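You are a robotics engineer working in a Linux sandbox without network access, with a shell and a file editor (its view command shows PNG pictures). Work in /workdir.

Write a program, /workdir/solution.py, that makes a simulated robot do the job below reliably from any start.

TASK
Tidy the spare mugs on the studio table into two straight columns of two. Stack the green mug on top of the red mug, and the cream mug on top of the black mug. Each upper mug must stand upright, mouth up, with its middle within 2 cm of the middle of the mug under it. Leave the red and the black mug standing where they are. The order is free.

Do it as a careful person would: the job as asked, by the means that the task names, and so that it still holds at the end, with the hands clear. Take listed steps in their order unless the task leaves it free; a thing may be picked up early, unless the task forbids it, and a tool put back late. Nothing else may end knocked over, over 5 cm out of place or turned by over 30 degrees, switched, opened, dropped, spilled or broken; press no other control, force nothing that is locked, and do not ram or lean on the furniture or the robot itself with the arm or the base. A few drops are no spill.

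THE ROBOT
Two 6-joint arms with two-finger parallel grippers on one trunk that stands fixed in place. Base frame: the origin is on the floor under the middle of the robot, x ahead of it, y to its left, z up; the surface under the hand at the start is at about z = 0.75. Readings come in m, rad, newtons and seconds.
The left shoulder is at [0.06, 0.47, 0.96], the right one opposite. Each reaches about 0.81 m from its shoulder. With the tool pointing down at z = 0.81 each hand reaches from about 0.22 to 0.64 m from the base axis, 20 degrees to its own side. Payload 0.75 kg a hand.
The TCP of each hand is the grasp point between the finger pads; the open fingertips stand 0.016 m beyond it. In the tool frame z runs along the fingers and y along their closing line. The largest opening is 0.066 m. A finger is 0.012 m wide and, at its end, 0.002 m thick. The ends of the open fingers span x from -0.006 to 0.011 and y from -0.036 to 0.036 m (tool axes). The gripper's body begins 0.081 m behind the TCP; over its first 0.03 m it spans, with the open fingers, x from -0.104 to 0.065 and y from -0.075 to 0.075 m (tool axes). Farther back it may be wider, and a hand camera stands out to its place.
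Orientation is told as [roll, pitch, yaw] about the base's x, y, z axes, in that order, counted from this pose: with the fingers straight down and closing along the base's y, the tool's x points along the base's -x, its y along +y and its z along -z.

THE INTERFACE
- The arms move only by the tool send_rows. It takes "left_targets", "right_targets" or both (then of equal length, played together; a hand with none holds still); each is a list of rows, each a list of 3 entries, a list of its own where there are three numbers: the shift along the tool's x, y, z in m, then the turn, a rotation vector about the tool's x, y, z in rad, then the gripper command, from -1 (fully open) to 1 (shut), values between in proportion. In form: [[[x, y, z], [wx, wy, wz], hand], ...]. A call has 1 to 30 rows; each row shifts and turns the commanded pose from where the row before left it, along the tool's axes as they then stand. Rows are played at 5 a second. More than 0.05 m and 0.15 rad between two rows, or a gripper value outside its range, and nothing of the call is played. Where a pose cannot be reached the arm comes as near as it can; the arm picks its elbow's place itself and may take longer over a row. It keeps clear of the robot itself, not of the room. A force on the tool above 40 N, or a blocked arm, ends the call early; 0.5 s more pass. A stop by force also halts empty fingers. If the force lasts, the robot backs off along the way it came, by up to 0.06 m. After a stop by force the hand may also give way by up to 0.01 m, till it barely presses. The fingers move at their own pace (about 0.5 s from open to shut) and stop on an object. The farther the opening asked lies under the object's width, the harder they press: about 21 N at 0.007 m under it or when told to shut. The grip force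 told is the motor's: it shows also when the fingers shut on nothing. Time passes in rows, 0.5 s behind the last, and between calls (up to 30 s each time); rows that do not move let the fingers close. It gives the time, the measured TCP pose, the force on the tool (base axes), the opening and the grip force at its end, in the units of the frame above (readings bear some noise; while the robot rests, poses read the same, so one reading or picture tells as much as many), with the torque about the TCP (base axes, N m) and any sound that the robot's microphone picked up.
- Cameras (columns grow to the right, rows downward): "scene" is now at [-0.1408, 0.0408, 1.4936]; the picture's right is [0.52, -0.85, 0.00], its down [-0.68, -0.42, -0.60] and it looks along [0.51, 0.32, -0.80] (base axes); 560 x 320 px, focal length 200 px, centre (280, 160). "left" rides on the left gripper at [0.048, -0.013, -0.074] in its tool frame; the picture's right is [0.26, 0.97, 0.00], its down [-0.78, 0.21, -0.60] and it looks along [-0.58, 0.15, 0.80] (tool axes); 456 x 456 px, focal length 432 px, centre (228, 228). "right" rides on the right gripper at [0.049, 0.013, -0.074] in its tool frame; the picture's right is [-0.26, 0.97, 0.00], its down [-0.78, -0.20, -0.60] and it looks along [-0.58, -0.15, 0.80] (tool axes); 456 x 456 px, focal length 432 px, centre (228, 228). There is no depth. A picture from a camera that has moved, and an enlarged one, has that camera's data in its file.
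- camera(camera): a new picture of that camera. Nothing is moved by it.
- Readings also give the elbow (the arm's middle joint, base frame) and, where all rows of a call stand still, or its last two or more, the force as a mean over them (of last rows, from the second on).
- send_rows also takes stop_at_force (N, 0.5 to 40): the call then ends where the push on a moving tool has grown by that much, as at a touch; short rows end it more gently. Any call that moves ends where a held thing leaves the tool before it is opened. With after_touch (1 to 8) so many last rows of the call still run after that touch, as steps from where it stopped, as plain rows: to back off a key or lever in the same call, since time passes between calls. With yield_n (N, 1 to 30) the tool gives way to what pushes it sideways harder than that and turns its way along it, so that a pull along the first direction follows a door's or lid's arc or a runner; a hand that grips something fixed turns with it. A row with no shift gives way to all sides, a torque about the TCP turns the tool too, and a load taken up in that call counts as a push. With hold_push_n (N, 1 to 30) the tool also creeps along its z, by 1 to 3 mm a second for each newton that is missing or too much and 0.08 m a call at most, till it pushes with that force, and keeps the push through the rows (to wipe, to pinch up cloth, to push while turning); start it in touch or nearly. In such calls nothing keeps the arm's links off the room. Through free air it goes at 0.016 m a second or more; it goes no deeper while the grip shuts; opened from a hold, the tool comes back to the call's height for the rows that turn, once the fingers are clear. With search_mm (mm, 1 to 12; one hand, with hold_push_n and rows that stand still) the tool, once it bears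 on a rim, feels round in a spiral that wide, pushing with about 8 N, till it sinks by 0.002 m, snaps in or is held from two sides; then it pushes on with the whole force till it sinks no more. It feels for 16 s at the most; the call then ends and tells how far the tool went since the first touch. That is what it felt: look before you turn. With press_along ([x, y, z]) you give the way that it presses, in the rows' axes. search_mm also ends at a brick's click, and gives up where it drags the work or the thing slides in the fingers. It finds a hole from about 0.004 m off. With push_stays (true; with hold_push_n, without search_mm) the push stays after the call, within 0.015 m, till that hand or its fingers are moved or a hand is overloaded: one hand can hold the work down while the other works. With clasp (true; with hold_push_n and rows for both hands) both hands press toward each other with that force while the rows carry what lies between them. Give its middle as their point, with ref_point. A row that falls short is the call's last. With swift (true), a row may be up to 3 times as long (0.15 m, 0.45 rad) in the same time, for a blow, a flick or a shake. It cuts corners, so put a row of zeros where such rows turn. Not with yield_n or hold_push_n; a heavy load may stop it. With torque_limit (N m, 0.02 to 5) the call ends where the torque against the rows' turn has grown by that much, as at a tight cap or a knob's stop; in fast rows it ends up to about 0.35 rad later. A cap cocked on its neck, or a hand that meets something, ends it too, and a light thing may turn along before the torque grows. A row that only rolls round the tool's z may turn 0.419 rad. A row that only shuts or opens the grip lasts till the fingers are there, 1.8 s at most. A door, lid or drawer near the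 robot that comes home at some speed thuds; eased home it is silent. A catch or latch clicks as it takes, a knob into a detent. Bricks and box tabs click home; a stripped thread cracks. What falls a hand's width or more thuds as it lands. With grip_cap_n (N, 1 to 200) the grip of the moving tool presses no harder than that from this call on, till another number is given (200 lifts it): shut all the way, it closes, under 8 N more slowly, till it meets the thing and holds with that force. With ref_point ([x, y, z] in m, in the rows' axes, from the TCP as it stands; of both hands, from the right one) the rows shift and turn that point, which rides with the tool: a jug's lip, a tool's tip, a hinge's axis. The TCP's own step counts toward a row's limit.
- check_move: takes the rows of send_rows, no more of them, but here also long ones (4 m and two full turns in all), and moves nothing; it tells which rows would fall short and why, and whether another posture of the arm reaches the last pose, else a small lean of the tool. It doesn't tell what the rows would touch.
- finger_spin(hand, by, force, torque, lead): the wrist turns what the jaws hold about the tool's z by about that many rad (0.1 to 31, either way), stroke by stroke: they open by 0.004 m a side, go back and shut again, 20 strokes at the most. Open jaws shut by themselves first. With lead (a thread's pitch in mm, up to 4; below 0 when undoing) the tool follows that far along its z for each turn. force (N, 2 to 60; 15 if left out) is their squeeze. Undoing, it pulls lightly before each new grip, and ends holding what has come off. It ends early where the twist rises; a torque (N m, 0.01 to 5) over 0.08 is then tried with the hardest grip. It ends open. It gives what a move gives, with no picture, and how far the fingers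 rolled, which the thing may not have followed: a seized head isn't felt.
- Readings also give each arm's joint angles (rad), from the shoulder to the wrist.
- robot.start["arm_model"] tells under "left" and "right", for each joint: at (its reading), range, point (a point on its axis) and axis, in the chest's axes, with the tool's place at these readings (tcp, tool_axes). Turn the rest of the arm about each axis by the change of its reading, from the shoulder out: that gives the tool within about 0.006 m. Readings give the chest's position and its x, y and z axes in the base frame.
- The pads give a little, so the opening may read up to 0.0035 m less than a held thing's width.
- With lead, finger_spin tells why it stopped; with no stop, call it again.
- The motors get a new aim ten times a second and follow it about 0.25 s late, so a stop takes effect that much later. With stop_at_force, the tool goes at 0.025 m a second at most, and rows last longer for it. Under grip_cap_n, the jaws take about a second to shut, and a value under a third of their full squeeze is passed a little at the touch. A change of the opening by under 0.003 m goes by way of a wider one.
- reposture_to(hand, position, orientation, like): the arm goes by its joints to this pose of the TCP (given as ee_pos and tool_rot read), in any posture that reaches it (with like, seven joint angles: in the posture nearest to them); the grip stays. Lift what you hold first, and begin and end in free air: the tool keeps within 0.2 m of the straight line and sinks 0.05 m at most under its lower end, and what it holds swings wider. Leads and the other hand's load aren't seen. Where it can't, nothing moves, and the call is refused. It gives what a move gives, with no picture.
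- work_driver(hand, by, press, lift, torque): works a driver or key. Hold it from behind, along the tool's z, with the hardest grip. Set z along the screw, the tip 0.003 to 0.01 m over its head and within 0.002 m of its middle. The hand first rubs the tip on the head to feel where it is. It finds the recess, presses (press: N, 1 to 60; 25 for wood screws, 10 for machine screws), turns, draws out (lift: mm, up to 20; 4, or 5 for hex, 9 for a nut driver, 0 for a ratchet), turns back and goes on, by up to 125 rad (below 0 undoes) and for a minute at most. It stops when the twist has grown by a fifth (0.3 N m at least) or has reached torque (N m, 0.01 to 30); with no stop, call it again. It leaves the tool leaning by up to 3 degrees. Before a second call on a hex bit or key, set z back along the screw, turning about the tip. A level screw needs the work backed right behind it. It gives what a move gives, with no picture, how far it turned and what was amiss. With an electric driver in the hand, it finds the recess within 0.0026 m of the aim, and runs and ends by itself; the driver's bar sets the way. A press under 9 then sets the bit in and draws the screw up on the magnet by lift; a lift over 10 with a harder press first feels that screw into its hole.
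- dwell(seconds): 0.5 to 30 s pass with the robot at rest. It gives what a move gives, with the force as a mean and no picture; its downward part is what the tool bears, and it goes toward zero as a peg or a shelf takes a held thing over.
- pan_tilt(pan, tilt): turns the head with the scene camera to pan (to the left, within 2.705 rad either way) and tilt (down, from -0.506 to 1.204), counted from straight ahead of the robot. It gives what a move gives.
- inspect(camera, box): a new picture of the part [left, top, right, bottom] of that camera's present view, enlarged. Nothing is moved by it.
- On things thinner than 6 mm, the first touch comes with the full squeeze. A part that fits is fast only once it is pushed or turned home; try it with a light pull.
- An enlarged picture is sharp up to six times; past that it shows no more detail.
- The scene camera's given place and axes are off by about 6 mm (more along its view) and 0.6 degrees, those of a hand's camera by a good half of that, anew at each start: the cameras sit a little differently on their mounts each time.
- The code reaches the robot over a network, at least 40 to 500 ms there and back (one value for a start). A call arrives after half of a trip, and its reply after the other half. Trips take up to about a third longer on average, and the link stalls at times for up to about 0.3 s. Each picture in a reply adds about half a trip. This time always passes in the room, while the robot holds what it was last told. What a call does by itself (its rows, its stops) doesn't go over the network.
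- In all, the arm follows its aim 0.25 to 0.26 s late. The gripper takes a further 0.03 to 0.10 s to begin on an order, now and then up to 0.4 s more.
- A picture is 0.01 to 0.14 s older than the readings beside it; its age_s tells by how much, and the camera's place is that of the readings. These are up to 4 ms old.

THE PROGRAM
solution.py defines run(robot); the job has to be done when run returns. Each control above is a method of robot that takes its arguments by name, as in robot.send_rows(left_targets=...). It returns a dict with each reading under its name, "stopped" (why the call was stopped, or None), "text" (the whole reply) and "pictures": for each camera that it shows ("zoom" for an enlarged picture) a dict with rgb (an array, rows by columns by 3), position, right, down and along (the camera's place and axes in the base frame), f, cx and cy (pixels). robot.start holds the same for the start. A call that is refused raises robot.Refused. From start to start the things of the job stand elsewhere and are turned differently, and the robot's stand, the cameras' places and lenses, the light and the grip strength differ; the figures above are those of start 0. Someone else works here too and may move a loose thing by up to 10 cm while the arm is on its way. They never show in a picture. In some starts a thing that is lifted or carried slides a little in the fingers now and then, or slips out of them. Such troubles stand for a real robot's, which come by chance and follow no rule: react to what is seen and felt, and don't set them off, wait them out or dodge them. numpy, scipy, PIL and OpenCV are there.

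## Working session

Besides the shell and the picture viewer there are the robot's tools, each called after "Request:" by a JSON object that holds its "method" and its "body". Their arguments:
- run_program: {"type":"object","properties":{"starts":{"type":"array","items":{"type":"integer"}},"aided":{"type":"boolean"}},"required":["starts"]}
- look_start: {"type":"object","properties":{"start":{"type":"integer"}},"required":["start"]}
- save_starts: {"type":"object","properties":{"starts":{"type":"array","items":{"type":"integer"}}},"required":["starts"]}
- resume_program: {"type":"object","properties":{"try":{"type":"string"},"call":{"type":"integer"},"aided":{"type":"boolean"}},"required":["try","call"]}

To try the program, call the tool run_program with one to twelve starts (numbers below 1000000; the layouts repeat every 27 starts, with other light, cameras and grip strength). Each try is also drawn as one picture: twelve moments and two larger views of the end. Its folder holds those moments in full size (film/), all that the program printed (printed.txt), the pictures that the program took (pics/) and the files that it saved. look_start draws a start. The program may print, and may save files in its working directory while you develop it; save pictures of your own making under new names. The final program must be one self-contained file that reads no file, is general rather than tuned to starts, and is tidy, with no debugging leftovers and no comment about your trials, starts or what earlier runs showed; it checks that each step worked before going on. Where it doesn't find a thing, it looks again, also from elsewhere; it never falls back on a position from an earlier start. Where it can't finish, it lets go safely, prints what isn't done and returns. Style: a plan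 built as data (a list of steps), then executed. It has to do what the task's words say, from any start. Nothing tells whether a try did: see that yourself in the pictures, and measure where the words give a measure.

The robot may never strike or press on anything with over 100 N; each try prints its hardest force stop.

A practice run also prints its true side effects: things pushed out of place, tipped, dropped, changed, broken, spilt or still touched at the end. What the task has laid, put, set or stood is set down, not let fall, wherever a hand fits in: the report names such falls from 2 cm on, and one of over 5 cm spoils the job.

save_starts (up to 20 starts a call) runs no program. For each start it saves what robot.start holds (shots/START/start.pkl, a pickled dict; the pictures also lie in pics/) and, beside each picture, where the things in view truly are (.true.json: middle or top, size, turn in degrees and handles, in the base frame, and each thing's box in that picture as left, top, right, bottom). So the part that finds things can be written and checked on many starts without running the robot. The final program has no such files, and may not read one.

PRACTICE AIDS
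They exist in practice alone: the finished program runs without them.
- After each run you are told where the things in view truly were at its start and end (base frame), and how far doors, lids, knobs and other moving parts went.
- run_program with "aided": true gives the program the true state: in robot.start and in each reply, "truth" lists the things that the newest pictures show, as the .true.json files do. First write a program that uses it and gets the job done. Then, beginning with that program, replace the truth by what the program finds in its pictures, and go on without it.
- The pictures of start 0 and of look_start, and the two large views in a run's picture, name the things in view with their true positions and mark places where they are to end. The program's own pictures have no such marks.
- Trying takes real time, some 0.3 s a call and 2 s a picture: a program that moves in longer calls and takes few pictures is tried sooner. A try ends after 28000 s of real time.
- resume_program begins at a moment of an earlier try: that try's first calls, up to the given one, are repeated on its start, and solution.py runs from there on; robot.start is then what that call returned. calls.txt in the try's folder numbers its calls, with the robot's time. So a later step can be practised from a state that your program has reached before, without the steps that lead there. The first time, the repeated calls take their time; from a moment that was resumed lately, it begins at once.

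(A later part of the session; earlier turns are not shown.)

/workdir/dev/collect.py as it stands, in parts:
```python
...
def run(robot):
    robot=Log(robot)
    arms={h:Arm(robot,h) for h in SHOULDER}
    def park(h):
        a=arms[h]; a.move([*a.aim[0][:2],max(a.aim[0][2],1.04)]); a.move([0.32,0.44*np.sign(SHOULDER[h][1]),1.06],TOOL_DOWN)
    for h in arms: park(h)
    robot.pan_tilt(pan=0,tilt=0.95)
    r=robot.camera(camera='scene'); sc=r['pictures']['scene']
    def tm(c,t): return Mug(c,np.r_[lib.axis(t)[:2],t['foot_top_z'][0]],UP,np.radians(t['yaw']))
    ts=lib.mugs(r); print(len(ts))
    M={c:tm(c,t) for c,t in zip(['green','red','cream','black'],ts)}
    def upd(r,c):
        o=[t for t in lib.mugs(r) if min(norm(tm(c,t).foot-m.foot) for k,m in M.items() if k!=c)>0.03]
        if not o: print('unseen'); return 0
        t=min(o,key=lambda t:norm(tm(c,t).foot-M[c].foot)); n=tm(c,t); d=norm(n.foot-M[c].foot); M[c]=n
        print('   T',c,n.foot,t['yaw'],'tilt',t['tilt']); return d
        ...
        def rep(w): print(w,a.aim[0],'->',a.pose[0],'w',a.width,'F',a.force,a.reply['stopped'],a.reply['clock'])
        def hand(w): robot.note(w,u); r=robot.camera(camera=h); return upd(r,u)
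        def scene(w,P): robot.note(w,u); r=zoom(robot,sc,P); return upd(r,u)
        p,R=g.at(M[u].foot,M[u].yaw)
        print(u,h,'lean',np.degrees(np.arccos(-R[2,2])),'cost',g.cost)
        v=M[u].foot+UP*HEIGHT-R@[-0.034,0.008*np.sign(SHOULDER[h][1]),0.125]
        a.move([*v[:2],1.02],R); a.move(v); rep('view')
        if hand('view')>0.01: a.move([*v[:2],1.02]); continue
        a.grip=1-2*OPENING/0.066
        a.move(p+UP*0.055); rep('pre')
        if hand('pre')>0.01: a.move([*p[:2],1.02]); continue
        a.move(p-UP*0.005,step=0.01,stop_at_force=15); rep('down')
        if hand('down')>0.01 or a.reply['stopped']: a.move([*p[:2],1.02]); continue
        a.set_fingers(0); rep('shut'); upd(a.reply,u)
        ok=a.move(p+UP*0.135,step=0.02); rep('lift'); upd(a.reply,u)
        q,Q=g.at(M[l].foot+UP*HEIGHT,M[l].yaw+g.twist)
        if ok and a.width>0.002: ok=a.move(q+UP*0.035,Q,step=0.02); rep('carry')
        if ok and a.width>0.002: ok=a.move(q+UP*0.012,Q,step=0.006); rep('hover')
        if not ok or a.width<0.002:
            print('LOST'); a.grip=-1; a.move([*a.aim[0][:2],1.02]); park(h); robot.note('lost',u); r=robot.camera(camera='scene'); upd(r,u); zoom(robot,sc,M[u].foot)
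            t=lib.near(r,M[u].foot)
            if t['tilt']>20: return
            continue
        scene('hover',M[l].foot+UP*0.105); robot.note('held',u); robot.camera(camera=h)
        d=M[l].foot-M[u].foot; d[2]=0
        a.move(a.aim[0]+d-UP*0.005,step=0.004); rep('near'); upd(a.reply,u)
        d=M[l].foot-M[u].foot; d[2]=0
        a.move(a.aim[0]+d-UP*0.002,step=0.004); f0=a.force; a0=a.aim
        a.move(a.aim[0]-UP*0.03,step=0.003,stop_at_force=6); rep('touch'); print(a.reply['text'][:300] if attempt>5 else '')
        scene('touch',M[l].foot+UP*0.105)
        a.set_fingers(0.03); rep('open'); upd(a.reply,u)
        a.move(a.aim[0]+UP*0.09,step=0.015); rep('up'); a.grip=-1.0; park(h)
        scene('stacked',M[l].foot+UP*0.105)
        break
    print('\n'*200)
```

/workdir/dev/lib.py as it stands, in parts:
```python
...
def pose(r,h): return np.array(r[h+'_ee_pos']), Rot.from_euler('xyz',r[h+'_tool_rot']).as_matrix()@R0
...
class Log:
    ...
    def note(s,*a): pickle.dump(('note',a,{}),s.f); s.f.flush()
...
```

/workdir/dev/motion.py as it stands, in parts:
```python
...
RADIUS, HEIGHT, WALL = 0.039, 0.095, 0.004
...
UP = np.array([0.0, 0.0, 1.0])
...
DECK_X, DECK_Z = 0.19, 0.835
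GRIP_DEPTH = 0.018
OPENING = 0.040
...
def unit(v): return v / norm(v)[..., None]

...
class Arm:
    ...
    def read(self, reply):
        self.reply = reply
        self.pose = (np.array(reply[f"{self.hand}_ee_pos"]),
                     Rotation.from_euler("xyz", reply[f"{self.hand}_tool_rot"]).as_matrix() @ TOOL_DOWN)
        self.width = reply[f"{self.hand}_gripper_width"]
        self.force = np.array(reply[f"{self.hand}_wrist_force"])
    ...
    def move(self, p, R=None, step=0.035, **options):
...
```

View /workdir/view/a.png

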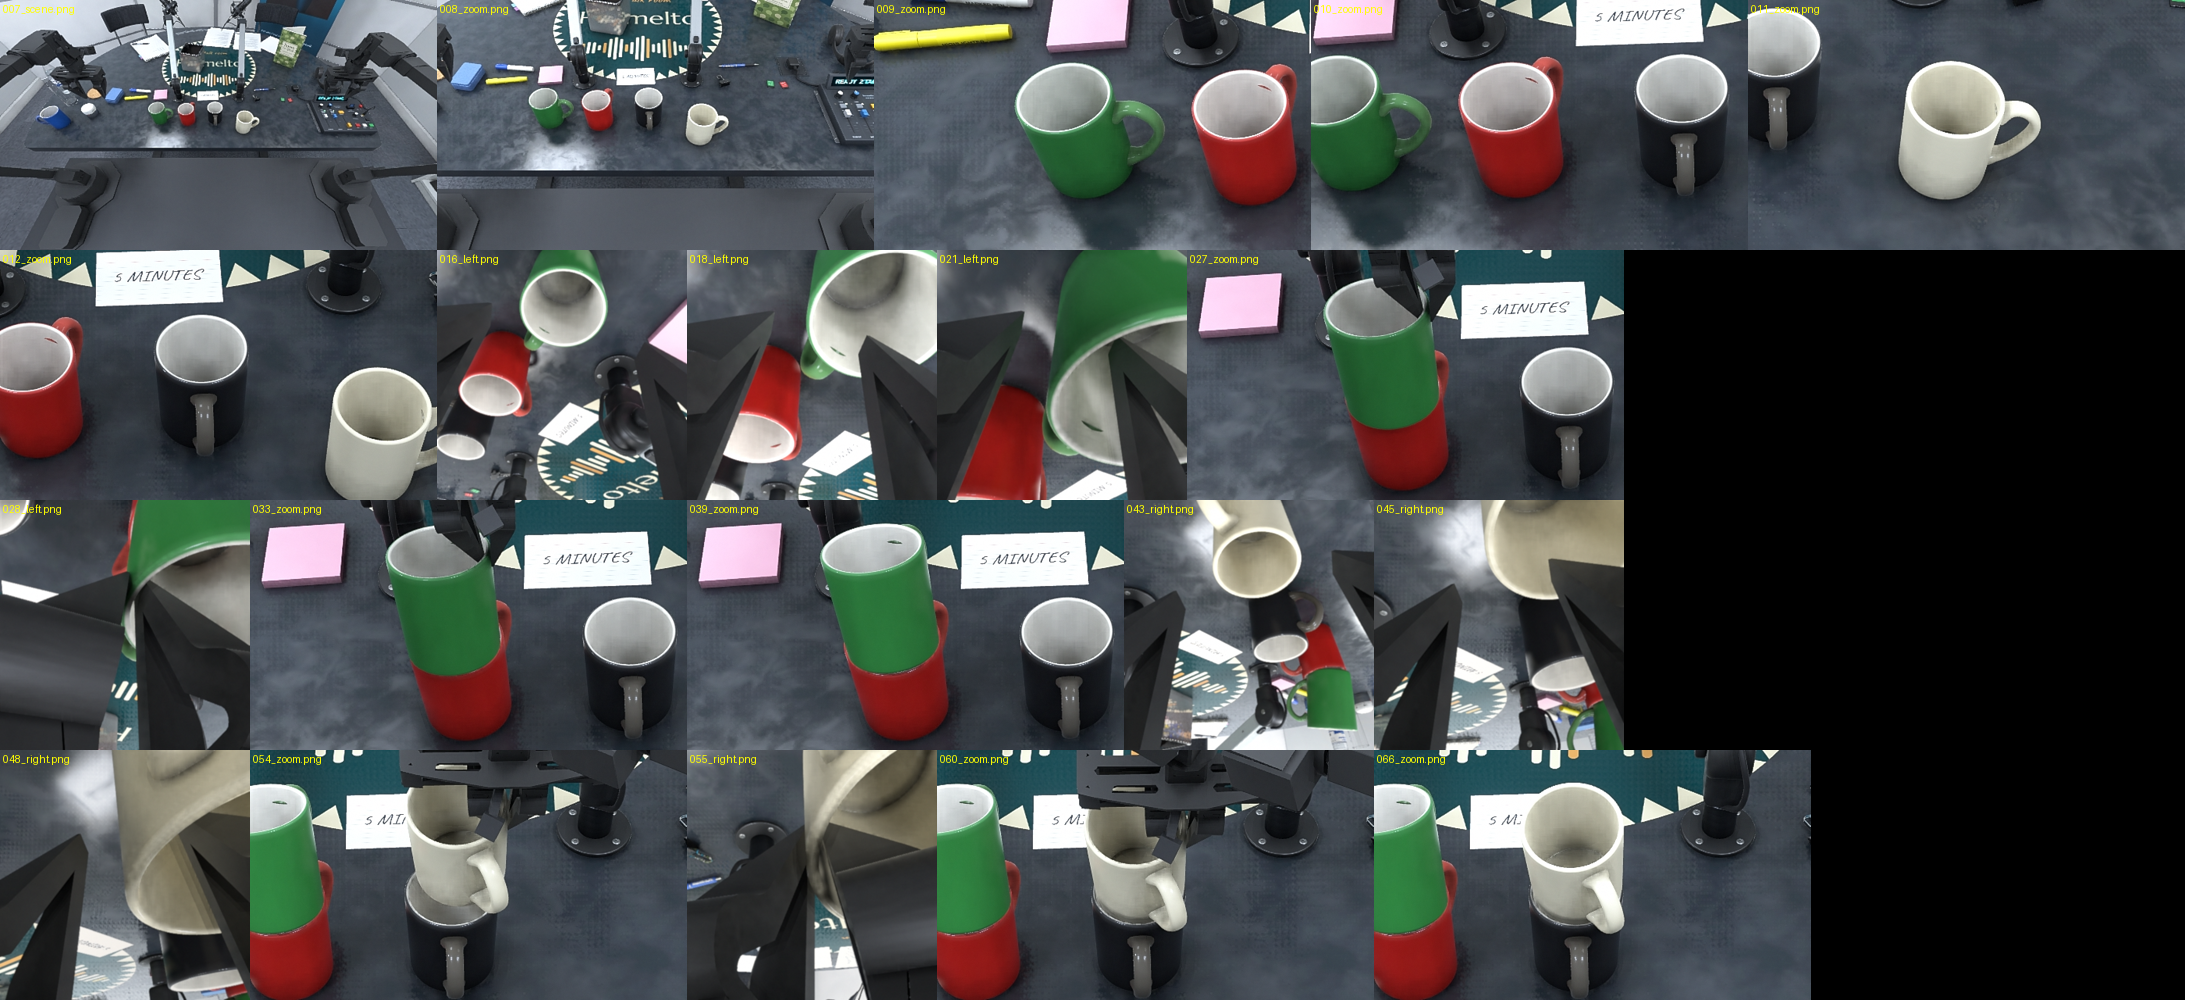

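```bash
cd /workdir; sed -i 's/^GRIP_DEPTH = 0.018/GRIP_DEPTH = 0.026/' dev/motion.py; python3 - <<'EOF'
s=open('dev/collect.py').read()
s=s.replace("    robot=Log(robot)\n","    robot=Log(robot); sys.stdout=open('out.txt','w',buffering=1)\n")
s=s.replace("""        if ok and a.width>0.002: ok=a.move(q+UP*0.035,Q,step=0.02); rep('carry')
        if ok and a.width>0.002: ok=a.move(q+UP*0.012,Q,step=0.006); rep('hover')
""","""        sl=max(0,(a.pose[0][2]-M[u].foot[2])-(HEIGHT-GRIP_DEPTH)); print('slide',sl); q=q+UP*sl
        back=unit((p-q)*[1,1,0])*0.09
        if ok and a.width>0.002: ok=a.move(q+back+UP*0.035,Q,step=0.02); rep('carry'); scene('short',M[l].foot+back*0.7+UP*0.115)
        if ok and a.width>0.002: ok=a.move(q+UP*0.03,Q,step=0.02); rep('carry'); upd(a.reply,u)
        if ok and a.width>0.002: ok=a.move(a.aim[0]+UP*(0.858-M[u].foot[2]),Q,step=0.006); rep('hover')
""")
s=s.replace("p+UP*0.135","p+UP*0.15").replace("p+UP*0.055","p+UP*0.062").replace("    print('\\n'*200)\n","").replace("robot.note('held',u); robot.camera(camera=h)","")
open('dev/collect.py','w').write(s)
EOF
grep -n "hover" dev/collect.py | cut -c1-150
```

```text
48:        if ok and a.width>0.002: ok=a.move(a.aim[0]+UP*(0.858-M[u].foot[2]),Q,step=0.006); rep('hover')
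54:        scene('hover',M[l].foot+UP*0.105); 
```

Request:
{"method": "run_program", "body": {"starts": [1,4,5,6,8,13,14,18,19,20,22,23], "aided": true}}

```text
start 1: the program ran to its end; ended at 88 s after 67 calls; force stops 0; side effects: none; picture: runs/008_start1/film.png
truly, at the start (base frame, m): mug middle [0.344, 0.164, 0.797], turned -90.0 degrees; mug middle [0.236, 0.062, 0.797], turned -107.0 degrees; mug middle [0.37, -0.298, 0.797], turned -90.0 degrees; mug middle [0.325, -0.099, 0.797], turned 63.0 degrees; guest boom swivel middle [0.454, 0.171, 0.847], turned to -0.0 degrees (shut 0.0, open 40.0); host boom swivel middle [0.464, -0.187, 0.847], turned to -0.0 degrees (shut 0.0, open 40.0); binder clip middle [0.46, -0.29, 0.758], turned -70.0 degrees; index card middle [0.48, 0.0, 0.75], its own corners [[0.439, 0.061, 0.75], [0.445, -0.065, 0.75], [0.521, -0.062, 0.75], [0.515, 0.065, 0.75]], 100% lying open; sticky notes middle [0.48, 0.285, 0.755], turned -84.0 degrees; pen middle [0.53, -0.36, 0.755], turned -86.0 degrees; host boom arm middle [0.716, -0.205, 0.939], turned to -0.0 degrees (shut 0.0, open 45.0); guest boom arm middle [0.71, 0.216, 0.948], turned to -0.0 degrees (shut 0.0, open 45.0); memory card middle [0.446, -0.452, 0.751], turned -98.0 degrees; highlighter middle [0.452, 0.419, 0.758], turned 8.0 degrees; marker pen middle [0.51, 0.41, 0.758], turned -5.0 degrees; memory card middle [0.441, -0.497, 0.751], turned -78.0 degrees
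truly, at the end (base frame, m): mug middle [0.237, 0.06, 0.887], turned -104.0 degrees; mug middle [0.236, 0.062, 0.797], turned -107.0 degrees; mug middle [0.322, -0.095, 0.885], turned 75.0 degrees; mug middle [0.325, -0.099, 0.797], turned 63.0 degrees; dial middle [0.33, 0.63, 0.798], turned to 0.0 degrees (shut 0.0, open 355.0); highlighter cap middle [0.446, 0.466, 0.759], turned 8.0 degrees; memory card middle [0.446, -0.452, 0.751], turned -98.0 degrees; memory card middle [0.441, -0.497, 0.751], turned -78.0 degrees; highlighter middle [0.452, 0.419, 0.758], turned 8.0 degrees; guest gain knob middle [0.363, -0.635, 0.789], turned to 135.0 degrees (shut 0.0, open 270.0); guest fader middle [0.29, -0.635, 0.788], slid to 0.06 (shut 0.0, open 0.06); guest mute button middle [0.322, -0.635, 0.783], slid to -0.0 (shut 0.0, open 0.002); sponge middle [0.46, 0.55, 0.766]; kitchen timer middle [0.33, 0.63, 0.767], turned -80.0 degrees; binder clip middle [0.46, -0.29, 0.758], turned -70.0 degrees; recording console cord middle [0.454, -0.584, 0.758]
truly, parts that move: guest boom swivel turns from 0 (shut) to 40 (open) degrees: -0 at the start, -0 to -0 on the way, -0 at the end; host boom swivel turns from 0 (shut) to 40 (open) degrees: -0 at the start, -0 to -0 on the way, -0 at the end; host boom arm turns from 0 (shut) to 45 (open) degrees: -0 at the start, -0 to -0 on the way, -0 at the end; guest boom arm turns from 0 (shut) to 45 (open) degrees: -0 at the start, -0 to -0 on the way, -0 at the end; dial turns from 0 (shut) to 355 (open) degrees: 0 at the start, 0 to 0 on the way, 0 at the end; guest gain knob turns from 0 (shut) to 270 (open) degrees: 135 at the start, 135 to 135 on the way, 135 at the end; guest fader slides from 0 (shut) to 60 (open) mm: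 60 at the start, 60 to 60 on the way, 60 at the end; host gain knob turns from 0 (shut) to 270 (open) degrees: 135 at the start, 135 to 135 on the way, 135 at the end

start 4: the program ran to its end; ended at 86 s after 57 calls; force stops 0; side effects: none; picture: runs/008_start4/film.png
truly, at the start (base frame, m): mug middle [0.412, 0.257, 0.797], turned -90.0 degrees; mug middle [0.391, 0.081, 0.797], turned 32.0 degrees; mug middle [0.41, -0.363, 0.797], turned -90.0 degrees; mug middle [0.266, -0.136, 0.797], turned 153.0 degrees; host boom swivel middle [0.514, -0.187, 0.847], turned to -0.0 degrees (shut 0.0, open 40.0); guest boom swivel middle [0.504, 0.171, 0.847], turned to -0.0 degrees (shut 0.0, open 40.0); binder clip middle [0.51, -0.29, 0.758], turned -70.0 degrees; index card middle [0.53, 0.0, 0.75], its own corners [[0.489, 0.061, 0.75], [0.495, -0.066, 0.75], [0.571, -0.062, 0.75], [0.565, 0.065, 0.75]], 100% lying open; pen middle [0.58, -0.36, 0.755], turned -86.0 degrees; memory card middle [0.496, -0.452, 0.751], turned -98.0 degrees; sticky notes middle [0.53, 0.285, 0.755], turned -84.0 degrees; memory card middle [0.491, -0.497, 0.751], turned -78.0 degrees; host boom arm middle [0.766, -0.205, 0.939], turned to -0.0 degrees (shut 0.0, open 45.0); highlighter middle [0.502, 0.419, 0.758], turned 8.0 degrees
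truly, at the end (base frame, m): mug middle [0.393, 0.083, 0.885], turned 28.0 degrees; mug middle [0.391, 0.081, 0.797], turned 33.0 degrees; mug middle [0.264, -0.137, 0.888], turned 160.0 degrees; mug middle [0.266, -0.136, 0.797], turned 153.0 degrees; dial middle [0.38, 0.63, 0.798], turned to 0.0 degrees (shut 0.0, open 355.0); guest fader middle [0.34, -0.635, 0.788], slid to 0.06 (shut 0.0, open 0.06); guest mute button middle [0.372, -0.635, 0.783], slid to -0.0 (shut 0.0, open 0.002); highlighter cap middle [0.496, 0.466, 0.759], turned 8.0 degrees; guest gain knob middle [0.413, -0.635, 0.789], turned to 135.0 degrees (shut 0.0, open 270.0); kitchen timer middle [0.38, 0.63, 0.767], turned -80.0 degrees; highlighter middle [0.502, 0.419, 0.758], turned 8.0 degrees; memory card middle [0.496, -0.452, 0.751], turned -98.0 degrees; memory card middle [0.491, -0.497, 0.751], turned -78.0 degrees; sponge middle [0.51, 0.55, 0.766]; host fader middle [0.34, -0.685, 0.788], slid to 0.06 (shut 0.0, open 0.06); host gain knob middle [0.413, -0.685, 0.789], turned to 135.0 degrees (shut 0.0, open 270.0)
truly, parts that move: host boom swivel turns from 0 (shut) to 40 (open) degrees: -0 at the start, -0 to -0 on the way, -0 at the end; guest boom swivel turns from 0 (shut) to 40 (open) degrees: -0 at the start, -0 to -0 on the way, -0 at the end; host boom arm turns from 0 (shut) to 45 (open) degrees: -0 at the start, -0 to -0 on the way, -0 at the end; dial turns from 0 (shut) to 355 (open) degrees: 0 at the start, 0 to 0 on the way, 0 at the end; host fader slides from 0 (shut) to 60 (open) mm: 60 at the start, 60 to 60 on the way, 60 at the end; guest fader slides from 0 (shut) to 60 (open) mm: 60 at the start, 60 to 60 on the way, 60 at the end; guest mute button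 slides from 0 (shut) to 2 (open) mm: -0 at the start, -0 to -0 on the way, -0 at the end; guest gain knob turns from 0 (shut) to 270 (open) degrees: 135 at the start, 135 to 135 on the way, 135 at the end

start 5: the program ran to its end; ended at 113 s after 65 calls; force stops 0; side effects: none; picture: runs/008_start5/film.png
truly, at the start (base frame, m): mug middle [0.301, 0.241, 0.797], turned -90.0 degrees; mug middle [0.29, 0.086, 0.797], turned -13.0 degrees; mug middle [0.23, -0.115, 0.797], turned -90.0 degrees; mug middle [0.335, -0.041, 0.797], turned 92.0 degrees; host boom swivel middle [0.464, -0.137, 0.847], turned to -0.0 degrees (shut 0.0, open 40.0); guest boom swivel middle [0.454, 0.221, 0.847], turned to -0.0 degrees (shut 0.0, open 40.0); index card middle [0.48, 0.05, 0.75], its own corners [[0.439, 0.111, 0.75], [0.445, -0.015, 0.75], [0.521, -0.012, 0.75], [0.515, 0.115, 0.75]], 100% lying open; binder clip middle [0.46, -0.24, 0.758], turned -70.0 degrees; sticky notes middle [0.48, 0.335, 0.755], turned -84.0 degrees
truly, at the end (base frame, m): mug middle [0.291, 0.089, 0.889], turned -2.0 degrees; mug middle [0.29, 0.086, 0.797], turned -13.0 degrees; mug middle [0.334, -0.04, 0.888], turned 92.0 degrees; mug middle [0.335, -0.041, 0.797], turned 92.0 degrees; guest gain knob middle [0.363, -0.585, 0.789], turned to 135.0 degrees (shut 0.0, open 270.0); guest fader middle [0.29, -0.585, 0.788], slid to 0.06 (shut 0.0, open 0.06); guest mute button middle [0.322, -0.585, 0.783], slid to -0.0 (shut 0.0, open 0.002); memory card middle [0.441, -0.447, 0.751], turned -78.0 degrees; highlighter middle [0.452, 0.469, 0.758], turned 8.0 degrees; memory card middle [0.446, -0.402, 0.751], turned -98.0 degrees; host gain knob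 middle [0.363, -0.635, 0.789], turned to 135.0 degrees (shut 0.0, open 270.0); host fader middle [0.29, -0.635, 0.788], slid to 0.06 (shut 0.0, open 0.06); host mute button middle [0.322, -0.635, 0.783], slid to -0.0 (shut 0.0, open 0.002); highlighter cap middle [0.446, 0.516, 0.759], turned 8.0 degrees; guest boom swivel middle [0.454, 0.221, 0.847], turned to -0.0 degrees (shut 0.0, open 40.0); recording console cord middle [0.454, -0.534, 0.758]
truly, parts that move: host boom swivel turns from 0 (shut) to 40 (open) degrees: -0 at the start, -0 to -0 on the way, -0 at the end; guest boom swivel turns from 0 (shut) to 40 (open) degrees: -0 at the start, -0 to -0 on the way, -0 at the end; dial turns from 0 (shut) to 355 (open) degrees: 0 at the start, 0 to 0 on the way, 0 at the end; guest fader slides from 0 (shut) to 60 (open) mm: 60 at the start, 60 to 60 on the way, 60 at the end; guest gain knob turns from 0 (shut) to 270 (open) degrees: 135 at the start, 135 to 135 on the way, 135 at the end; host fader slides from 0 (shut) to 60 (open) mm: 60 at the start, 60 to 60 on the way, 60 at the end; host gain knob turns from 0 (shut) to 270 (open) degrees: 135 at the start, 135 to 135 on the way, 135 at the end; guest mute button slides from 0 (shut) to 2 (open) mm: -0 at the start, -0 to -0 on the way, -0 at the end

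start 6: the program ran to its end; ended at 89 s after 57 calls; force stops 0; side effects: none; picture: runs/008_start6/film.png
truly, at the start (base frame, m): mug middle [0.298, 0.37, 0.797], turned -90.0 degrees; mug middle [0.364, 0.08, 0.797], turned -111.0 degrees; mug middle [0.338, -0.263, 0.797], turned -90.0 degrees; mug middle [0.365, -0.091, 0.797], turned 55.0 degrees; host boom swivel middle [0.464, -0.187, 0.847], turned to -0.0 degrees (shut 0.0, open 40.0); guest boom swivel middle [0.454, 0.171, 0.847], turned to -0.0 degrees (shut 0.0, open 40.0); index card middle [0.48, 0.0, 0.75], its own corners [[0.439, 0.061, 0.75], [0.445, -0.065, 0.75], [0.521, -0.062, 0.75], [0.515, 0.065, 0.75]], 100% lying open; binder clip middle [0.46, -0.29, 0.758], turned -70.0 degrees; host boom arm middle [0.716, -0.205, 0.939], turned to -0.0 degrees (shut 0.0, open 45.0); sticky notes middle [0.48, 0.285, 0.755], turned -84.0 degrees; pen middle [0.53, -0.36, 0.755], turned -86.0 degrees; guest boom arm middle [0.71, 0.216, 0.948], turned to -0.0 degrees (shut 0.0, open 45.0); highlighter middle [0.452, 0.419, 0.758], turned 8.0 degrees
truly, at the end (base frame, m): mug middle [0.359, 0.08, 0.887], turned -117.0 degrees; mug middle [0.364, 0.08, 0.797], turned -110.0 degrees; mug middle [0.367, -0.091, 0.887], turned 52.0 degrees; mug middle [0.365, -0.091, 0.797], turned 55.0 degrees; dial middle [0.33, 0.63, 0.798], turned to 0.0 degrees (shut 0.0, open 355.0); highlighter cap middle [0.446, 0.466, 0.759], turned 8.0 degrees; highlighter middle [0.452, 0.419, 0.758], turned 8.0 degrees; memory card middle [0.446, -0.452, 0.751], turned -98.0 degrees; memory card middle [0.441, -0.497, 0.751], turned -78.0 degrees; guest gain knob middle [0.363, -0.635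, 0.789], turned to 135.0 degrees (shut 0.0, open 270.0); guest fader middle [0.29, -0.635, 0.788], slid to 0.06 (shut 0.0, open 0.06); guest mute button middle [0.322, -0.635, 0.783], slid to -0.0 (shut 0.0, open 0.002); sponge middle [0.46, 0.55, 0.766]; kitchen timer middle [0.33, 0.63, 0.767], turned -80.0 degrees; marker pen cap middle [0.515, 0.457, 0.759], turned -5.0 degrees; marker pen middle [0.51, 0.41, 0.758], turned -5.0 degrees
truly, parts that move: host boom swivel turns from 0 (shut) to 40 (open) degrees: -0 at the start, -0 to -0 on the way, -0 at the end; guest boom swivel turns from 0 (shut) to 40 (open) degrees: -0 at the start, -0 to -0 on the way, -0 at the end; host boom arm turns from 0 (shut) to 45 (open) degrees: -0 at the start, -0 to -0 on the way, -0 at the end; guest boom arm turns from 0 (shut) to 45 (open) degrees: -0 at the start, -0 to -0 on the way, -0 at the end; dial turns from 0 (shut) to 355 (open) degrees: 0 at the start, 0 to 0 on the way, 0 at the end; guest gain knob turns from 0 (shut) to 270 (open) degrees: 135 at the start, 135 to 135 on the way, 135 at the end; guest fader slides from 0 (shut) to 60 (open) mm: 60 at the start, 60 to 60 on the way, 60 at the end; guest mute button slides from 0 (shut) to 2 (open) mm: -0 at the start, -0 to -0 on the way, -0 at the end

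start 8: the program ran to its end; ended at 94 s after 63 calls; force stops 0; side effects: none; picture: runs/008_start8/film.png
truly, at the start (base frame, m): mug middle [0.46, 0.258, 0.797], turned -90.0 degrees; mug middle [0.467, 0.103, 0.797], turned -76.0 degrees; mug middle [0.286, -0.218, 0.797], turned -90.0 degrees; mug middle [0.41, -0.096, 0.797], turned 179.0 degrees; guest boom swivel middle [0.554, 0.171, 0.847], turned to -0.0 degrees (shut 0.0, open 40.0); host boom swivel middle [0.564, -0.187, 0.847], turned to -0.0 degrees (shut 0.0, open 40.0); sticky notes middle [0.58, 0.285, 0.755], turned -84.0 degrees; index card middle [0.58, 0.0, 0.75], its own corners [[0.539, 0.061, 0.75], [0.545, -0.066, 0.75], [0.621, -0.062, 0.75], [0.615, 0.065, 0.75]], 100% lying open; binder clip middle [0.56, -0.29, 0.758], turned -70.0 degrees; highlighter middle [0.552, 0.419, 0.758], turned 8.0 degrees
truly, at the end (base frame, m): mug middle [0.472, 0.103, 0.887], turned -69.0 degrees; mug middle [0.466, 0.103, 0.797], turned -76.0 degrees; mug middle [0.41, -0.097, 0.889], turned -177.0 degrees; mug middle [0.41, -0.096, 0.797], turned 179.0 degrees; guest fader middle [0.39, -0.635, 0.788], slid to 0.06 (shut 0.0, open 0.06); dial middle [0.43, 0.63, 0.798], turned to 0.0 degrees (shut 0.0, open 355.0); guest mute button middle [0.422, -0.635, 0.783], slid to -0.0 (shut 0.0, open 0.002); kitchen timer middle [0.43, 0.63, 0.767], turned -80.0 degrees; highlighter cap middle [0.546, 0.466, 0.759], turned 8.0 degrees; highlighter middle [0.552, 0.419, 0.758], turned 8.0 degrees; memory card middle [0.546, -0.452, 0.751], turned -98.0 degrees; host mute button middle [0.422, -0.685, 0.783], slid to -0.0 (shut 0.0, open 0.002); memory card middle [0.541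, -0.497, 0.751], turned -78.0 degrees; sponge middle [0.56, 0.55, 0.766]; binder clip middle [0.56, -0.29, 0.758], turned -70.0 degrees; recording console cord middle [0.554, -0.584, 0.758]
truly, parts that move: guest boom swivel turns from 0 (shut) to 40 (open) degrees: -0 at the start, -0 to -0 on the way, -0 at the end; host boom swivel turns from 0 (shut) to 40 (open) degrees: -0 at the start, -0 to -0 on the way, -0 at the end; dial turns from 0 (shut) to 355 (open) degrees: 0 at the start, 0 to 0 on the way, 0 at the end; guest fader slides from 0 (shut) to 60 (open) mm: 60 at the start, 60 to 60 on the way, 60 at the end; guest gain knob turns from 0 (shut) to 270 (open) degrees: 135 at the start, 135 to 135 on the way, 135 at the end; host fader slides from 0 (shut) to 60 (open) mm: 60 at the start, 60 to 60 on the way, 60 at the end; host gain knob turns from 0 (shut) to 270 (open) degrees: 135 at the start, 135 to 135 on the way, 135 at the end; music fader slides from 0 (shut) to 60 (open) mm: 0 at the start, 0 to 0 on the way, 0 at the end

start 13: the program ran to its end; ended at 108 s after 63 calls; force stops 0; side effects: none; picture: runs/008_start13/film.png
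truly, at the start (base frame, m): mug middle [0.315, 0.359, 0.797], turned -90.0 degrees; mug middle [0.264, 0.107, 0.797], turned 158.0 degrees; mug middle [0.278, -0.333, 0.797], turned -90.0 degrees; mug middle [0.244, -0.041, 0.797], turned -11.0 degrees; host boom swivel middle [0.464, -0.137, 0.847], turned to -0.0 degrees (shut 0.0, open 40.0); guest boom swivel middle [0.454, 0.221, 0.847], turned to -0.0 degrees (shut 0.0, open 40.0); binder clip middle [0.46, -0.24, 0.758], turned -70.0 degrees; index card middle [0.48, 0.05, 0.75], its own corners [[0.439, 0.111, 0.75], [0.445, -0.015, 0.75], [0.521, -0.011, 0.75], [0.515, 0.115, 0.75]], 100% lying open; host boom arm middle [0.716, -0.155, 0.939], turned to -0.0 degrees (shut 0.0, open 45.0); pen middle [0.53, -0.31, 0.755], turned -86.0 degrees
truly, at the end (base frame, m): mug middle [0.264, 0.106, 0.889], turned 160.0 degrees; mug middle [0.264, 0.107, 0.797], turned 157.0 degrees; mug middle [0.245, -0.038, 0.888], turned -5.0 degrees; mug middle [0.244, -0.04, 0.797], turned -11.0 degrees; guest fader middle [0.29, -0.585, 0.788], slid to 0.06 (shut 0.0, open 0.06); guest gain knob middle [0.363, -0.585, 0.789], turned to 135.0 degrees (shut 0.0, open 270.0); guest mute button middle [0.322, -0.585, 0.783], slid to -0.0 (shut 0.0, open 0.002); memory card middle [0.441, -0.447, 0.751], turned -78.0 degrees; highlighter middle [0.452, 0.469, 0.758], turned 8.0 degrees; memory card middle [0.446, -0.402, 0.751], turned -98.0 degrees; host gain knob middle [0.363, -0.635, 0.789], turned to 135.0 degrees (shut 0.0, open 270.0); guest boom swivel middle [0.454, 0.221, 0.847], turned to -0.0 degrees (shut 0.0, open 40.0); highlighter cap middle [0.446, 0.516, 0.759], turned 8.0 degrees; recording console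 cord middle [0.454, -0.534, 0.758]; dial middle [0.33, 0.68, 0.798], turned to 0.0 degrees (shut 0.0, open 355.0); marker pen middle [0.51, 0.46, 0.758], turned -5.0 degrees
truly, parts that move: host boom swivel turns from 0 (shut) to 40 (open) degrees: -0 at the start, -0 to -0 on the way, -0 at the end; guest boom swivel turns from 0 (shut) to 40 (open) degrees: -0 at the start, -0 to -0 on the way, -0 at the end; host boom arm turns from 0 (shut) to 45 (open) degrees: -0 at the start, -0 to -0 on the way, -0 at the end; dial turns from 0 (shut) to 355 (open) degrees: 0 at the start, 0 to 0 on the way, 0 at the end; host gain knob turns from 0 (shut) to 270 (open) degrees: 135 at the start, 135 to 135 on the way, 135 at the end; guest fader slides from 0 (shut) to 60 (open) mm: 60 at the start, 60 to 60 on the way, 60 at the end; guest gain knob turns from 0 (shut) to 270 (open) degrees: 135 at the start, 135 to 135 on the way, 135 at the end; guest mute button slides from 0 (shut) to 2 (open) mm: -0 at the start, -0 to -0 on the way, -0 at the end

start 14: the program ran to its end; ended at 86 s after 58 calls; force stops 0; side effects: none; picture: runs/008_start14/film.png
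truly, at the start (base frame, m): mug middle [0.289, 0.208, 0.797], turned -90.0 degrees; mug middle [0.339, -0.042, 0.797], turned 161.0 degrees; mug middle [0.231, -0.255, 0.797], turned -90.0 degrees; mug middle [0.345, -0.191, 0.797], turned -110.0 degrees; guest boom swivel middle [0.454, 0.121, 0.847], turned to -0.0 degrees (shut 0.0, open 40.0); host boom swivel middle [0.464, -0.237, 0.847], turned to -0.0 degrees (shut 0.0, open 40.0); binder clip middle [0.46, -0.34, 0.758], turned -70.0 degrees; index card middle [0.48, -0.05, 0.75], its own corners [[0.439, 0.011, 0.75], [0.445, -0.115, 0.75], [0.521, -0.112, 0.75], [0.515, 0.015, 0.75]], 100% lying open; sticky notes middle [0.48, 0.235, 0.755], turned -84.0 degrees; host boom arm middle [0.716, -0.255, 0.939], turned to -0.0 degrees (shut 0.0, open 45.0); pen middle [0.53, -0.41, 0.755], turned -86.0 degrees; memory card middle [0.446, -0.502, 0.751], turned -98.0 degrees; highlighter middle [0.452, 0.369, 0.758], turned 8.0 degrees
truly, at the end (base frame, m): mug middle [0.338, -0.044, 0.888], turned 166.0 degrees; mug middle [0.339, -0.042, 0.797], turned 161.0 degrees; mug middle [0.341, -0.189, 0.889], turned -122.0 degrees; mug middle [0.345, -0.191, 0.797], turned -110.0 degrees; dial middle [0.33, 0.58, 0.798], turned to 0.0 degrees (shut 0.0, open 355.0); kitchen timer middle [0.33, 0.58, 0.767], turned -80.0 degrees; highlighter cap middle [0.446, 0.416, 0.759], turned 8.0 degrees; host boom swivel middle [0.464, -0.237, 0.847], turned to -0.0 degrees (shut 0.0, open 40.0); sponge middle [0.46, 0.5, 0.766]; highlighter middle [0.452, 0.369, 0.758], turned 8.0 degrees; memory card middle [0.446, -0.502, 0.751], turned -98.0 degrees; binder clip middle [0.46, -0.34, 0.758], turned -70.0 degrees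; memory card middle [0.441, -0.547, 0.751], turned -78.0 degrees; marker pen cap middle [0.515, 0.407, 0.759], turned -5.0 degrees; marker pen middle [0.51, 0.36, 0.758], turned -5.0 degrees; guest gain knob middle [0.363, -0.685, 0.789], turned to 135.0 degrees (shut 0.0, open 270.0)
truly, parts that move: guest boom swivel turns from 0 (shut) to 40 (open) degrees: -0 at the start, -0 to -0 on the way, -0 at the end; host boom swivel turns from 0 (shut) to 40 (open) degrees: -0 at the start, -0 to -0 on the way, -0 at the end; host boom arm turns from 0 (shut) to 45 (open) degrees: -0 at the start, -0 to -0 on the way, -0 at the end; dial turns from 0 (shut) to 355 (open) degrees: 0 at the start, 0 to 0 on the way, 0 at the end; guest gain knob turns from 0 (shut) to 270 (open) degrees: 135 at the start, 135 to 135 on the way, 135 at the end; guest fader slides from 0 (shut) to 60 (open) mm: 60 at the start, 60 to 60 on the way, 60 at the end; guest mute button slides from 0 (shut) to 2 (open) mm: -0 at the start, -0 to -0 on the way, -0 at the end; guest boom arm turns from 0 (shut) to 45 (open) degrees: -0 at the start, -0 to -0 on the way, -0 at the end

start 18: the program ran to its end; ended at 108 s after 64 calls; force stops 0; side effects: none; picture: runs/008_start18/film.png
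truly, at the start (base frame, m): mug middle [0.367, 0.14, 0.797], turned -90.0 degrees; mug middle [0.251, 0.013, 0.797], turned -166.0 degrees; mug middle [0.245, -0.382, 0.797], turned -90.0 degrees; mug middle [0.351, -0.164, 0.797], turned -113.0 degrees; guest boom swivel middle [0.454, 0.121, 0.847], turned to -0.0 degrees (shut 0.0, open 40.0); host boom swivel middle [0.464, -0.237, 0.847], turned to -0.0 degrees (shut 0.0, open 40.0); index card middle [0.48, -0.05, 0.75], its own corners [[0.439, 0.011, 0.75], [0.445, -0.115, 0.75], [0.521, -0.111, 0.75], [0.515, 0.015, 0.75]], 100% lying open; sticky notes middle [0.48, 0.235, 0.755], turned -84.0 degrees; binder clip middle [0.46, -0.34, 0.758], turned -70.0 degrees
truly, at the end (base frame, m): mug middle [0.249, 0.017, 0.888], turned 180.0 degrees; mug middle [0.251, 0.013, 0.797], turned -167.0 degrees; mug middle [0.351, -0.166, 0.886], turned -113.0 degrees; mug middle [0.351, -0.164, 0.797], turned -114.0 degrees; dial middle [0.33, 0.58, 0.798], turned to 0.0 degrees (shut 0.0, open 355.0); kitchen timer middle [0.33, 0.58, 0.767], turned -80.0 degrees; highlighter cap middle [0.446, 0.416, 0.759], turned 8.0 degrees; host boom swivel middle [0.464, -0.237, 0.847], turned to -0.0 degrees (shut 0.0, open 40.0); sponge middle [0.46, 0.5, 0.766]; memory card middle [0.446, -0.502, 0.751], turned -98.0 degrees; highlighter middle [0.452, 0.369, 0.758], turned 8.0 degrees; binder clip middle [0.46, -0.34, 0.758], turned -70.0 degrees; memory card middle [0.441, -0.547, 0.751], turned -78.0 degrees; marker pen cap middle [0.515, 0.407, 0.759], turned -5.0 degrees; guest gain knob middle [0.363, -0.685, 0.789], turned to 135.0 degrees (shut 0.0, open 270.0); guest fader middle [0.29, -0.685, 0.788],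 slid to 0.06 (shut 0.0, open 0.06)
truly, parts that move: guest boom swivel turns from 0 (shut) to 40 (open) degrees: -0 at the start, -0 to -0 on the way, -0 at the end; host boom swivel turns from 0 (shut) to 40 (open) degrees: -0 at the start, -0 to -0 on the way, -0 at the end; dial turns from 0 (shut) to 355 (open) degrees: 0 at the start, 0 to 0 on the way, 0 at the end; guest fader slides from 0 (shut) to 60 (open) mm: 60 at the start, 60 to 60 on the way, 60 at the end; guest boom arm turns from 0 (shut) to 45 (open) degrees: -0 at the start, -0 to -0 on the way, -0 at the end; guest gain knob turns from 0 (shut) to 270 (open) degrees: 135 at the start, 135 to 135 on the way, 135 at the end; host boom arm turns from 0 (shut) to 45 (open) degrees: -0 at the start, -0 to -0 on the way, -0 at the end

start 19: the program ran to its end; ended at 92 s after 57 calls; force stops 0; side effects: none; picture: runs/008_start19/film.png
truly, at the start (base frame, m): mug middle [0.344, 0.405, 0.797], turned -90.0 degrees; mug middle [0.303, 0.176, 0.797], turned -98.0 degrees; mug middle [0.413, -0.192, 0.797], turned -90.0 degrees; mug middle [0.405, -0.029, 0.797], turned -43.0 degrees; host boom swivel middle [0.514, -0.137, 0.847], turned to -0.0 degrees (shut 0.0, open 40.0); guest boom swivel middle [0.504, 0.221, 0.847], turned to -0.0 degrees (shut 0.0, open 40.0); index card middle [0.53, 0.05, 0.75], its own corners [[0.489, 0.111, 0.75], [0.495, -0.016, 0.75], [0.571, -0.012, 0.75], [0.565, 0.115, 0.75]], 100% lying open; sticky notes middle [0.53, 0.335, 0.755], turned -84.0 degrees; highlighter middle [0.502, 0.469, 0.758], turned 8.0 degrees; marker pen middle [0.56, 0.46, 0.758], turned -5.0 degrees; highlighter cap middle [0.496, 0.516, 0.759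], turned 8.0 degrees; marker pen cap middle [0.565, 0.507, 0.759], turned -5.0 degrees; guest boom arm middle [0.76, 0.266, 0.948], turned to -0.0 degrees (shut 0.0, open 45.0); sponge middle [0.51, 0.6, 0.766]; host boom arm middle [0.766, -0.155, 0.939], turned to -0.0 degrees (shut 0.0, open 45.0); pen middle [0.58, -0.31, 0.755], turned -86.0 degrees
truly, at the end (base frame, m): mug middle [0.304, 0.177, 0.89], turned -93.0 degrees; mug middle [0.303, 0.176, 0.797], turned -98.0 degrees; mug middle [0.409, -0.024, 0.889], turned -23.0 degrees; mug middle [0.405, -0.029, 0.797], turned -43.0 degrees; guest fader middle [0.34, -0.585, 0.788], slid to 0.06 (shut 0.0, open 0.06); guest mute button middle [0.372, -0.585, 0.783], slid to -0.0 (shut 0.0, open 0.002); guest gain knob middle [0.413, -0.585, 0.789], turned to 135.0 degrees (shut 0.0, open 270.0); host fader middle [0.34, -0.635, 0.788], slid to 0.06 (shut 0.0, open 0.06); host mute button middle [0.372, -0.635, 0.783], slid to -0.0 (shut 0.0, open 0.002); host gain knob middle [0.413, -0.635, 0.789], turned to 135.0 degrees (shut 0.0, open 270.0); memory card middle [0.491, -0.447, 0.751], turned -78.0 degrees; highlighter middle [0.502, 0.469, 0.758], turned 8.0 degrees; memory card middle [0.496, -0.402, 0.751], turned -98.0 degrees; guest boom swivel middle [0.504, 0.221, 0.847], turned to -0.0 degrees (shut 0.0, open 40.0); highlighter cap middle [0.496, 0.516, 0.759], turned 8.0 degrees; dial middle [0.38, 0.68, 0.798], turned to 0.0 degrees (shut 0.0, open 355.0)
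truly, parts that move: host boom swivel turns from 0 (shut) to 40 (open) degrees: -0 at the start, -0 to -0 on the way, -0 at the end; guest boom swivel turns from 0 (shut) to 40 (open) degrees: -0 at the start, -0 to -0 on the way, -0 at the end; guest boom arm turns from 0 (shut) to 45 (open) degrees: -0 at the start, -0 to -0 on the way, -0 at the end; host boom arm turns from 0 (shut) to 45 (open) degrees: -0 at the start, -0 to -0 on the way, -0 at the end; dial turns from 0 (shut) to 355 (open) degrees: 0 at the start, 0 to 0 on the way, 0 at the end; guest fader slides from 0 (shut) to 60 (open) mm: 60 at the start, 60 to 60 on the way, 60 at the end; guest mute button slides from 0 (shut) to 2 (open) mm: -0 at the start, -0 to -0 on the way, -0 at the end; guest gain knob turns from 0 (shut) to 270 (open) degrees: 135 at the start, 135 to 135 on the way, 135 at the end

start 20: the program ran to its end; ended at 104 s after 65 calls; force stops 0; side effects: none; picture: runs/008_start20/film.png
truly, at the start (base frame, m): mug middle [0.279, 0.272, 0.797], turned -90.0 degrees; mug middle [0.365, 0.067, 0.797], turned 150.0 degrees; mug middle [0.29, -0.282, 0.797], turned -90.0 degrees; mug middle [0.235, -0.12, 0.797], turned 96.0 degrees; guest boom swivel middle [0.454, 0.171, 0.847], turned to -0.0 degrees (shut 0.0, open 40.0); host boom swivel middle [0.464, -0.187, 0.847], turned to -0.0 degrees (shut 0.0, open 40.0); index card middle [0.48, 0.0, 0.75], its own corners [[0.439, 0.061, 0.75], [0.445, -0.065, 0.75], [0.521, -0.061, 0.75], [0.515, 0.065, 0.75]], 100% lying open; binder clip middle [0.46, -0.29, 0.758], turned -70.0 degrees; sticky notes middle [0.48, 0.285, 0.755], turned -84.0 degrees
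truly, at the end (base frame, m): mug middle [0.365, 0.07, 0.887], turned 139.0 degrees; mug middle [0.365, 0.067, 0.797], turned 149.0 degrees; mug middle [0.235, -0.12, 0.889], turned 95.0 degrees; mug middle [0.235, -0.12, 0.797], turned 96.0 degrees; dial middle [0.33, 0.63, 0.798], turned to 0.0 degrees (shut 0.0, open 355.0); highlighter cap middle [0.446, 0.466, 0.759], turned 8.0 degrees; highlighter middle [0.452, 0.419, 0.758], turned 8.0 degrees; memory card middle [0.446, -0.452, 0.751], turned -98.0 degrees; guest fader middle [0.29, -0.635, 0.788], slid to 0.06 (shut 0.0, open 0.06); guest gain knob middle [0.363, -0.635, 0.789], turned to 135.0 degrees (shut 0.0, open 270.0); memory card middle [0.441, -0.497, 0.751], turned -78.0 degrees; guest mute button middle [0.322, -0.635, 0.783], slid to -0.0 (shut 0.0, open 0.002); sponge middle [0.46, 0.55, 0.766]; kitchen timer middle [0.33, 0.63, 0.767], turned -80.0 degrees; binder clip middle [0.46, -0.29, 0.758], turned -70.0 degrees; marker pen middle [0.51, 0.41, 0.758], turned -5.0 degrees
truly, parts that move: guest boom swivel turns from 0 (shut) to 40 (open) degrees: -0 at the start, -0 to -0 on the way, -0 at the end; host boom swivel turns from 0 (shut) to 40 (open) degrees: -0 at the start, -0 to -0 on the way, -0 at the end; dial turns from 0 (shut) to 355 (open) degrees: 0 at the start, 0 to 0 on the way, 0 at the end; guest gain knob turns from 0 (shut) to 270 (open) degrees: 135 at the start, 135 to 135 on the way, 135 at the end; guest fader slides from 0 (shut) to 60 (open) mm: 60 at the start, 60 to 60 on the way, 60 at the end; host fader slides from 0 (shut) to 60 (open) mm: 60 at the start, 60 to 60 on the way, 60 at the end; host gain knob turns from 0 (shut) to 270 (open) degrees: 135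 at the start, 135 to 135 on the way, 135 at the end; guest boom arm turns from 0 (shut) to 45 (open) degrees: -0 at the start, -0 to -0 on the way, -0 at the end

start 22: the program ran to its end; ended at 92 s after 66 calls; force stops 0; side effects: none; picture: runs/008_start22/film.png
truly, at the start (base frame, m): mug middle [0.566, 0.311, 0.797], turned -90.0 degrees; mug middle [0.442, 0.145, 0.797], turned 155.0 degrees; mug middle [0.541, -0.312, 0.797], turned -90.0 degrees; mug middle [0.506, -0.074, 0.797], turned 83.0 degrees; host boom swivel middle [0.714, -0.137, 0.847], turned to -0.0 degrees (shut 0.0, open 40.0); guest boom swivel middle [0.704, 0.221, 0.847], turned to -0.0 degrees (shut 0.0, open 40.0)
truly, at the end (base frame, m): mug middle [0.442, 0.147, 0.888], turned 156.0 degrees; mug middle [0.442, 0.146, 0.797], turned 155.0 degrees; mug middle [0.55, -0.309, 0.797], turned -90.0 degrees; mug middle [0.506, -0.074, 0.797], turned 83.0 degrees; host boom swivel middle [0.714, -0.137, 0.847], turned to -0.0 degrees (shut 0.0, open 40.0); binder clip middle [0.71, -0.24, 0.758], turned -70.0 degrees; pen middle [0.78, -0.31, 0.755], turned -86.0 degrees; recording console plug middle [0.783, -0.496, 0.755], turned -90.0 degrees; dial middle [0.58, 0.68, 0.798], turned to 0.0 degrees (shut 0.0, open 355.0)
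truly, parts that move: host boom swivel turns from 0 (shut) to 40 (open) degrees: -0 at the start, -0 to -0 on the way, -0 at the end; guest boom swivel turns from 0 (shut) to 40 (open) degrees: -0 at the start, -0 to -0 on the way, -0 at the end; dial turns from 0 (shut) to 355 (open) degrees: 0 at the start, 0 to 0 on the way, 0 at the end; guest fader slides from 0 (shut) to 60 (open) mm: 60 at the start, 60 to 60 on the way, 60 at the end; host fader slides from 0 (shut) to 60 (open) mm: 60 at the start, 60 to 60 on the way, 60 at the end; guest mute button slides from 0 (shut) to 2 (open) mm: -0 at the start, -0 to -0 on the way, -0 at the end; host mute button slides from 0 (shut) to 2 (open) mm: -0 at the start, -0 to -0 on the way, -0 at the end; guest gain knob turns from 0 (shut) to 270 (open) degrees: 135 at the start, 135 to 135 on the way, 135 at the end

start 23: the program ran to its end; ended at 103 s after 57 calls; force stops 0; side effects: none; picture: runs/008_start23/film.png
truly, at the start (base frame, m): mug middle [0.337, 0.211, 0.797], turned -90.0 degrees; mug middle [0.267, -0.016, 0.797], turned 143.0 degrees; mug middle [0.302, -0.437, 0.797], turned -90.0 degrees; mug middle [0.399, -0.167, 0.797], turned 17.0 degrees; guest boom swivel middle [0.504, 0.121, 0.847], turned to -0.0 degrees (shut 0.0, open 40.0); host boom swivel middle [0.514, -0.237, 0.847], turned to -0.0 degrees (shut 0.0, open 40.0); index card middle [0.53, -0.05, 0.75], its own corners [[0.489, 0.011, 0.75], [0.495, -0.116, 0.75], [0.571, -0.112, 0.75], [0.565, 0.015, 0.75]], 100% lying open; binder clip middle [0.51, -0.34, 0.758], turned -70.0 degrees; sticky notes middle [0.53, 0.235, 0.755], turned -84.0 degrees; memory card middle [0.496, -0.502, 0.751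], turned -98.0 degrees; memory card middle [0.491, -0.547, 0.751], turned -78.0 degrees; pen middle [0.58, -0.41, 0.755], turned -86.0 degrees; host boom arm middle [0.766, -0.255, 0.939], turned to -0.0 degrees (shut 0.0, open 45.0); guest gain knob middle [0.413, -0.685, 0.789], turned to 135.0 degrees (shut 0.0, open 270.0); recording console cord middle [0.504, -0.634, 0.758]; recording console plug middle [0.583, -0.596, 0.755], turned -90.0 degrees
truly, at the end (base frame, m): mug middle [0.266, -0.015, 0.887], turned 143.0 degrees; mug middle [0.267, -0.016, 0.797], turned 143.0 degrees; mug middle [0.4, -0.166, 0.889], turned 20.0 degrees; mug middle [0.399, -0.166, 0.797], turned 17.0 degrees; dial middle [0.38, 0.58, 0.798], turned to 0.0 degrees (shut 0.0, open 355.0); kitchen timer middle [0.38, 0.58, 0.767], turned -80.0 degrees; highlighter cap middle [0.496, 0.416, 0.759], turned 8.0 degrees; host boom swivel middle [0.514, -0.237, 0.847], turned to -0.0 degrees (shut 0.0, open 40.0); sponge middle [0.51, 0.5, 0.766]; memory card middle [0.496, -0.502, 0.751], turned -98.0 degrees; binder clip middle [0.51, -0.34, 0.758], turned -70.0 degrees; highlighter middle [0.502, 0.369, 0.758], turned 8.0 degrees; memory card middle [0.491, -0.547, 0.751], turned -78.0 degrees; guest fader middle [0.34, -0.685, 0.788], slid to 0.06 (shut 0.0, open 0.06); guest mute button middle [0.372, -0.685, 0.783], slid to -0.0 (shut 0.0, open 0.002); guest gain knob middle [0.413, -0.685, 0.789], turned to 135.0 degrees (shut 0.0, open 270.0)
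truly, parts that move: guest boom swivel turns from 0 (shut) to 40 (open) degrees: -0 at the start, -0 to -0 on the way, -0 at the end; host boom swivel turns from 0 (shut) to 40 (open) degrees: -0 at the start, -0 to -0 on the way, -0 at the end; host boom arm turns from 0 (shut) to 45 (open) degrees: -0 at the start, -0 to -0 on the way, -0 at the end; guest gain knob turns from 0 (shut) to 270 (open) degrees: 135 at the start, 135 to 135 on the way, 135 at the end; dial turns from 0 (shut) to 355 (open) degrees: 0 at the start, 0 to 0 on the way, 0 at the end; guest fader slides from 0 (shut) to 60 (open) mm: 60 at the start, 60 to 60 on the way, 60 at the end; guest mute button slides from 0 (shut) to 2 (open) mm: -0 at the start, -0 to -0 on the way, -0 at the end; host fader slides from 0 (shut) to 60 (open) mm: 60 at the start, 60 to 60 on the way, 60 at the end
```

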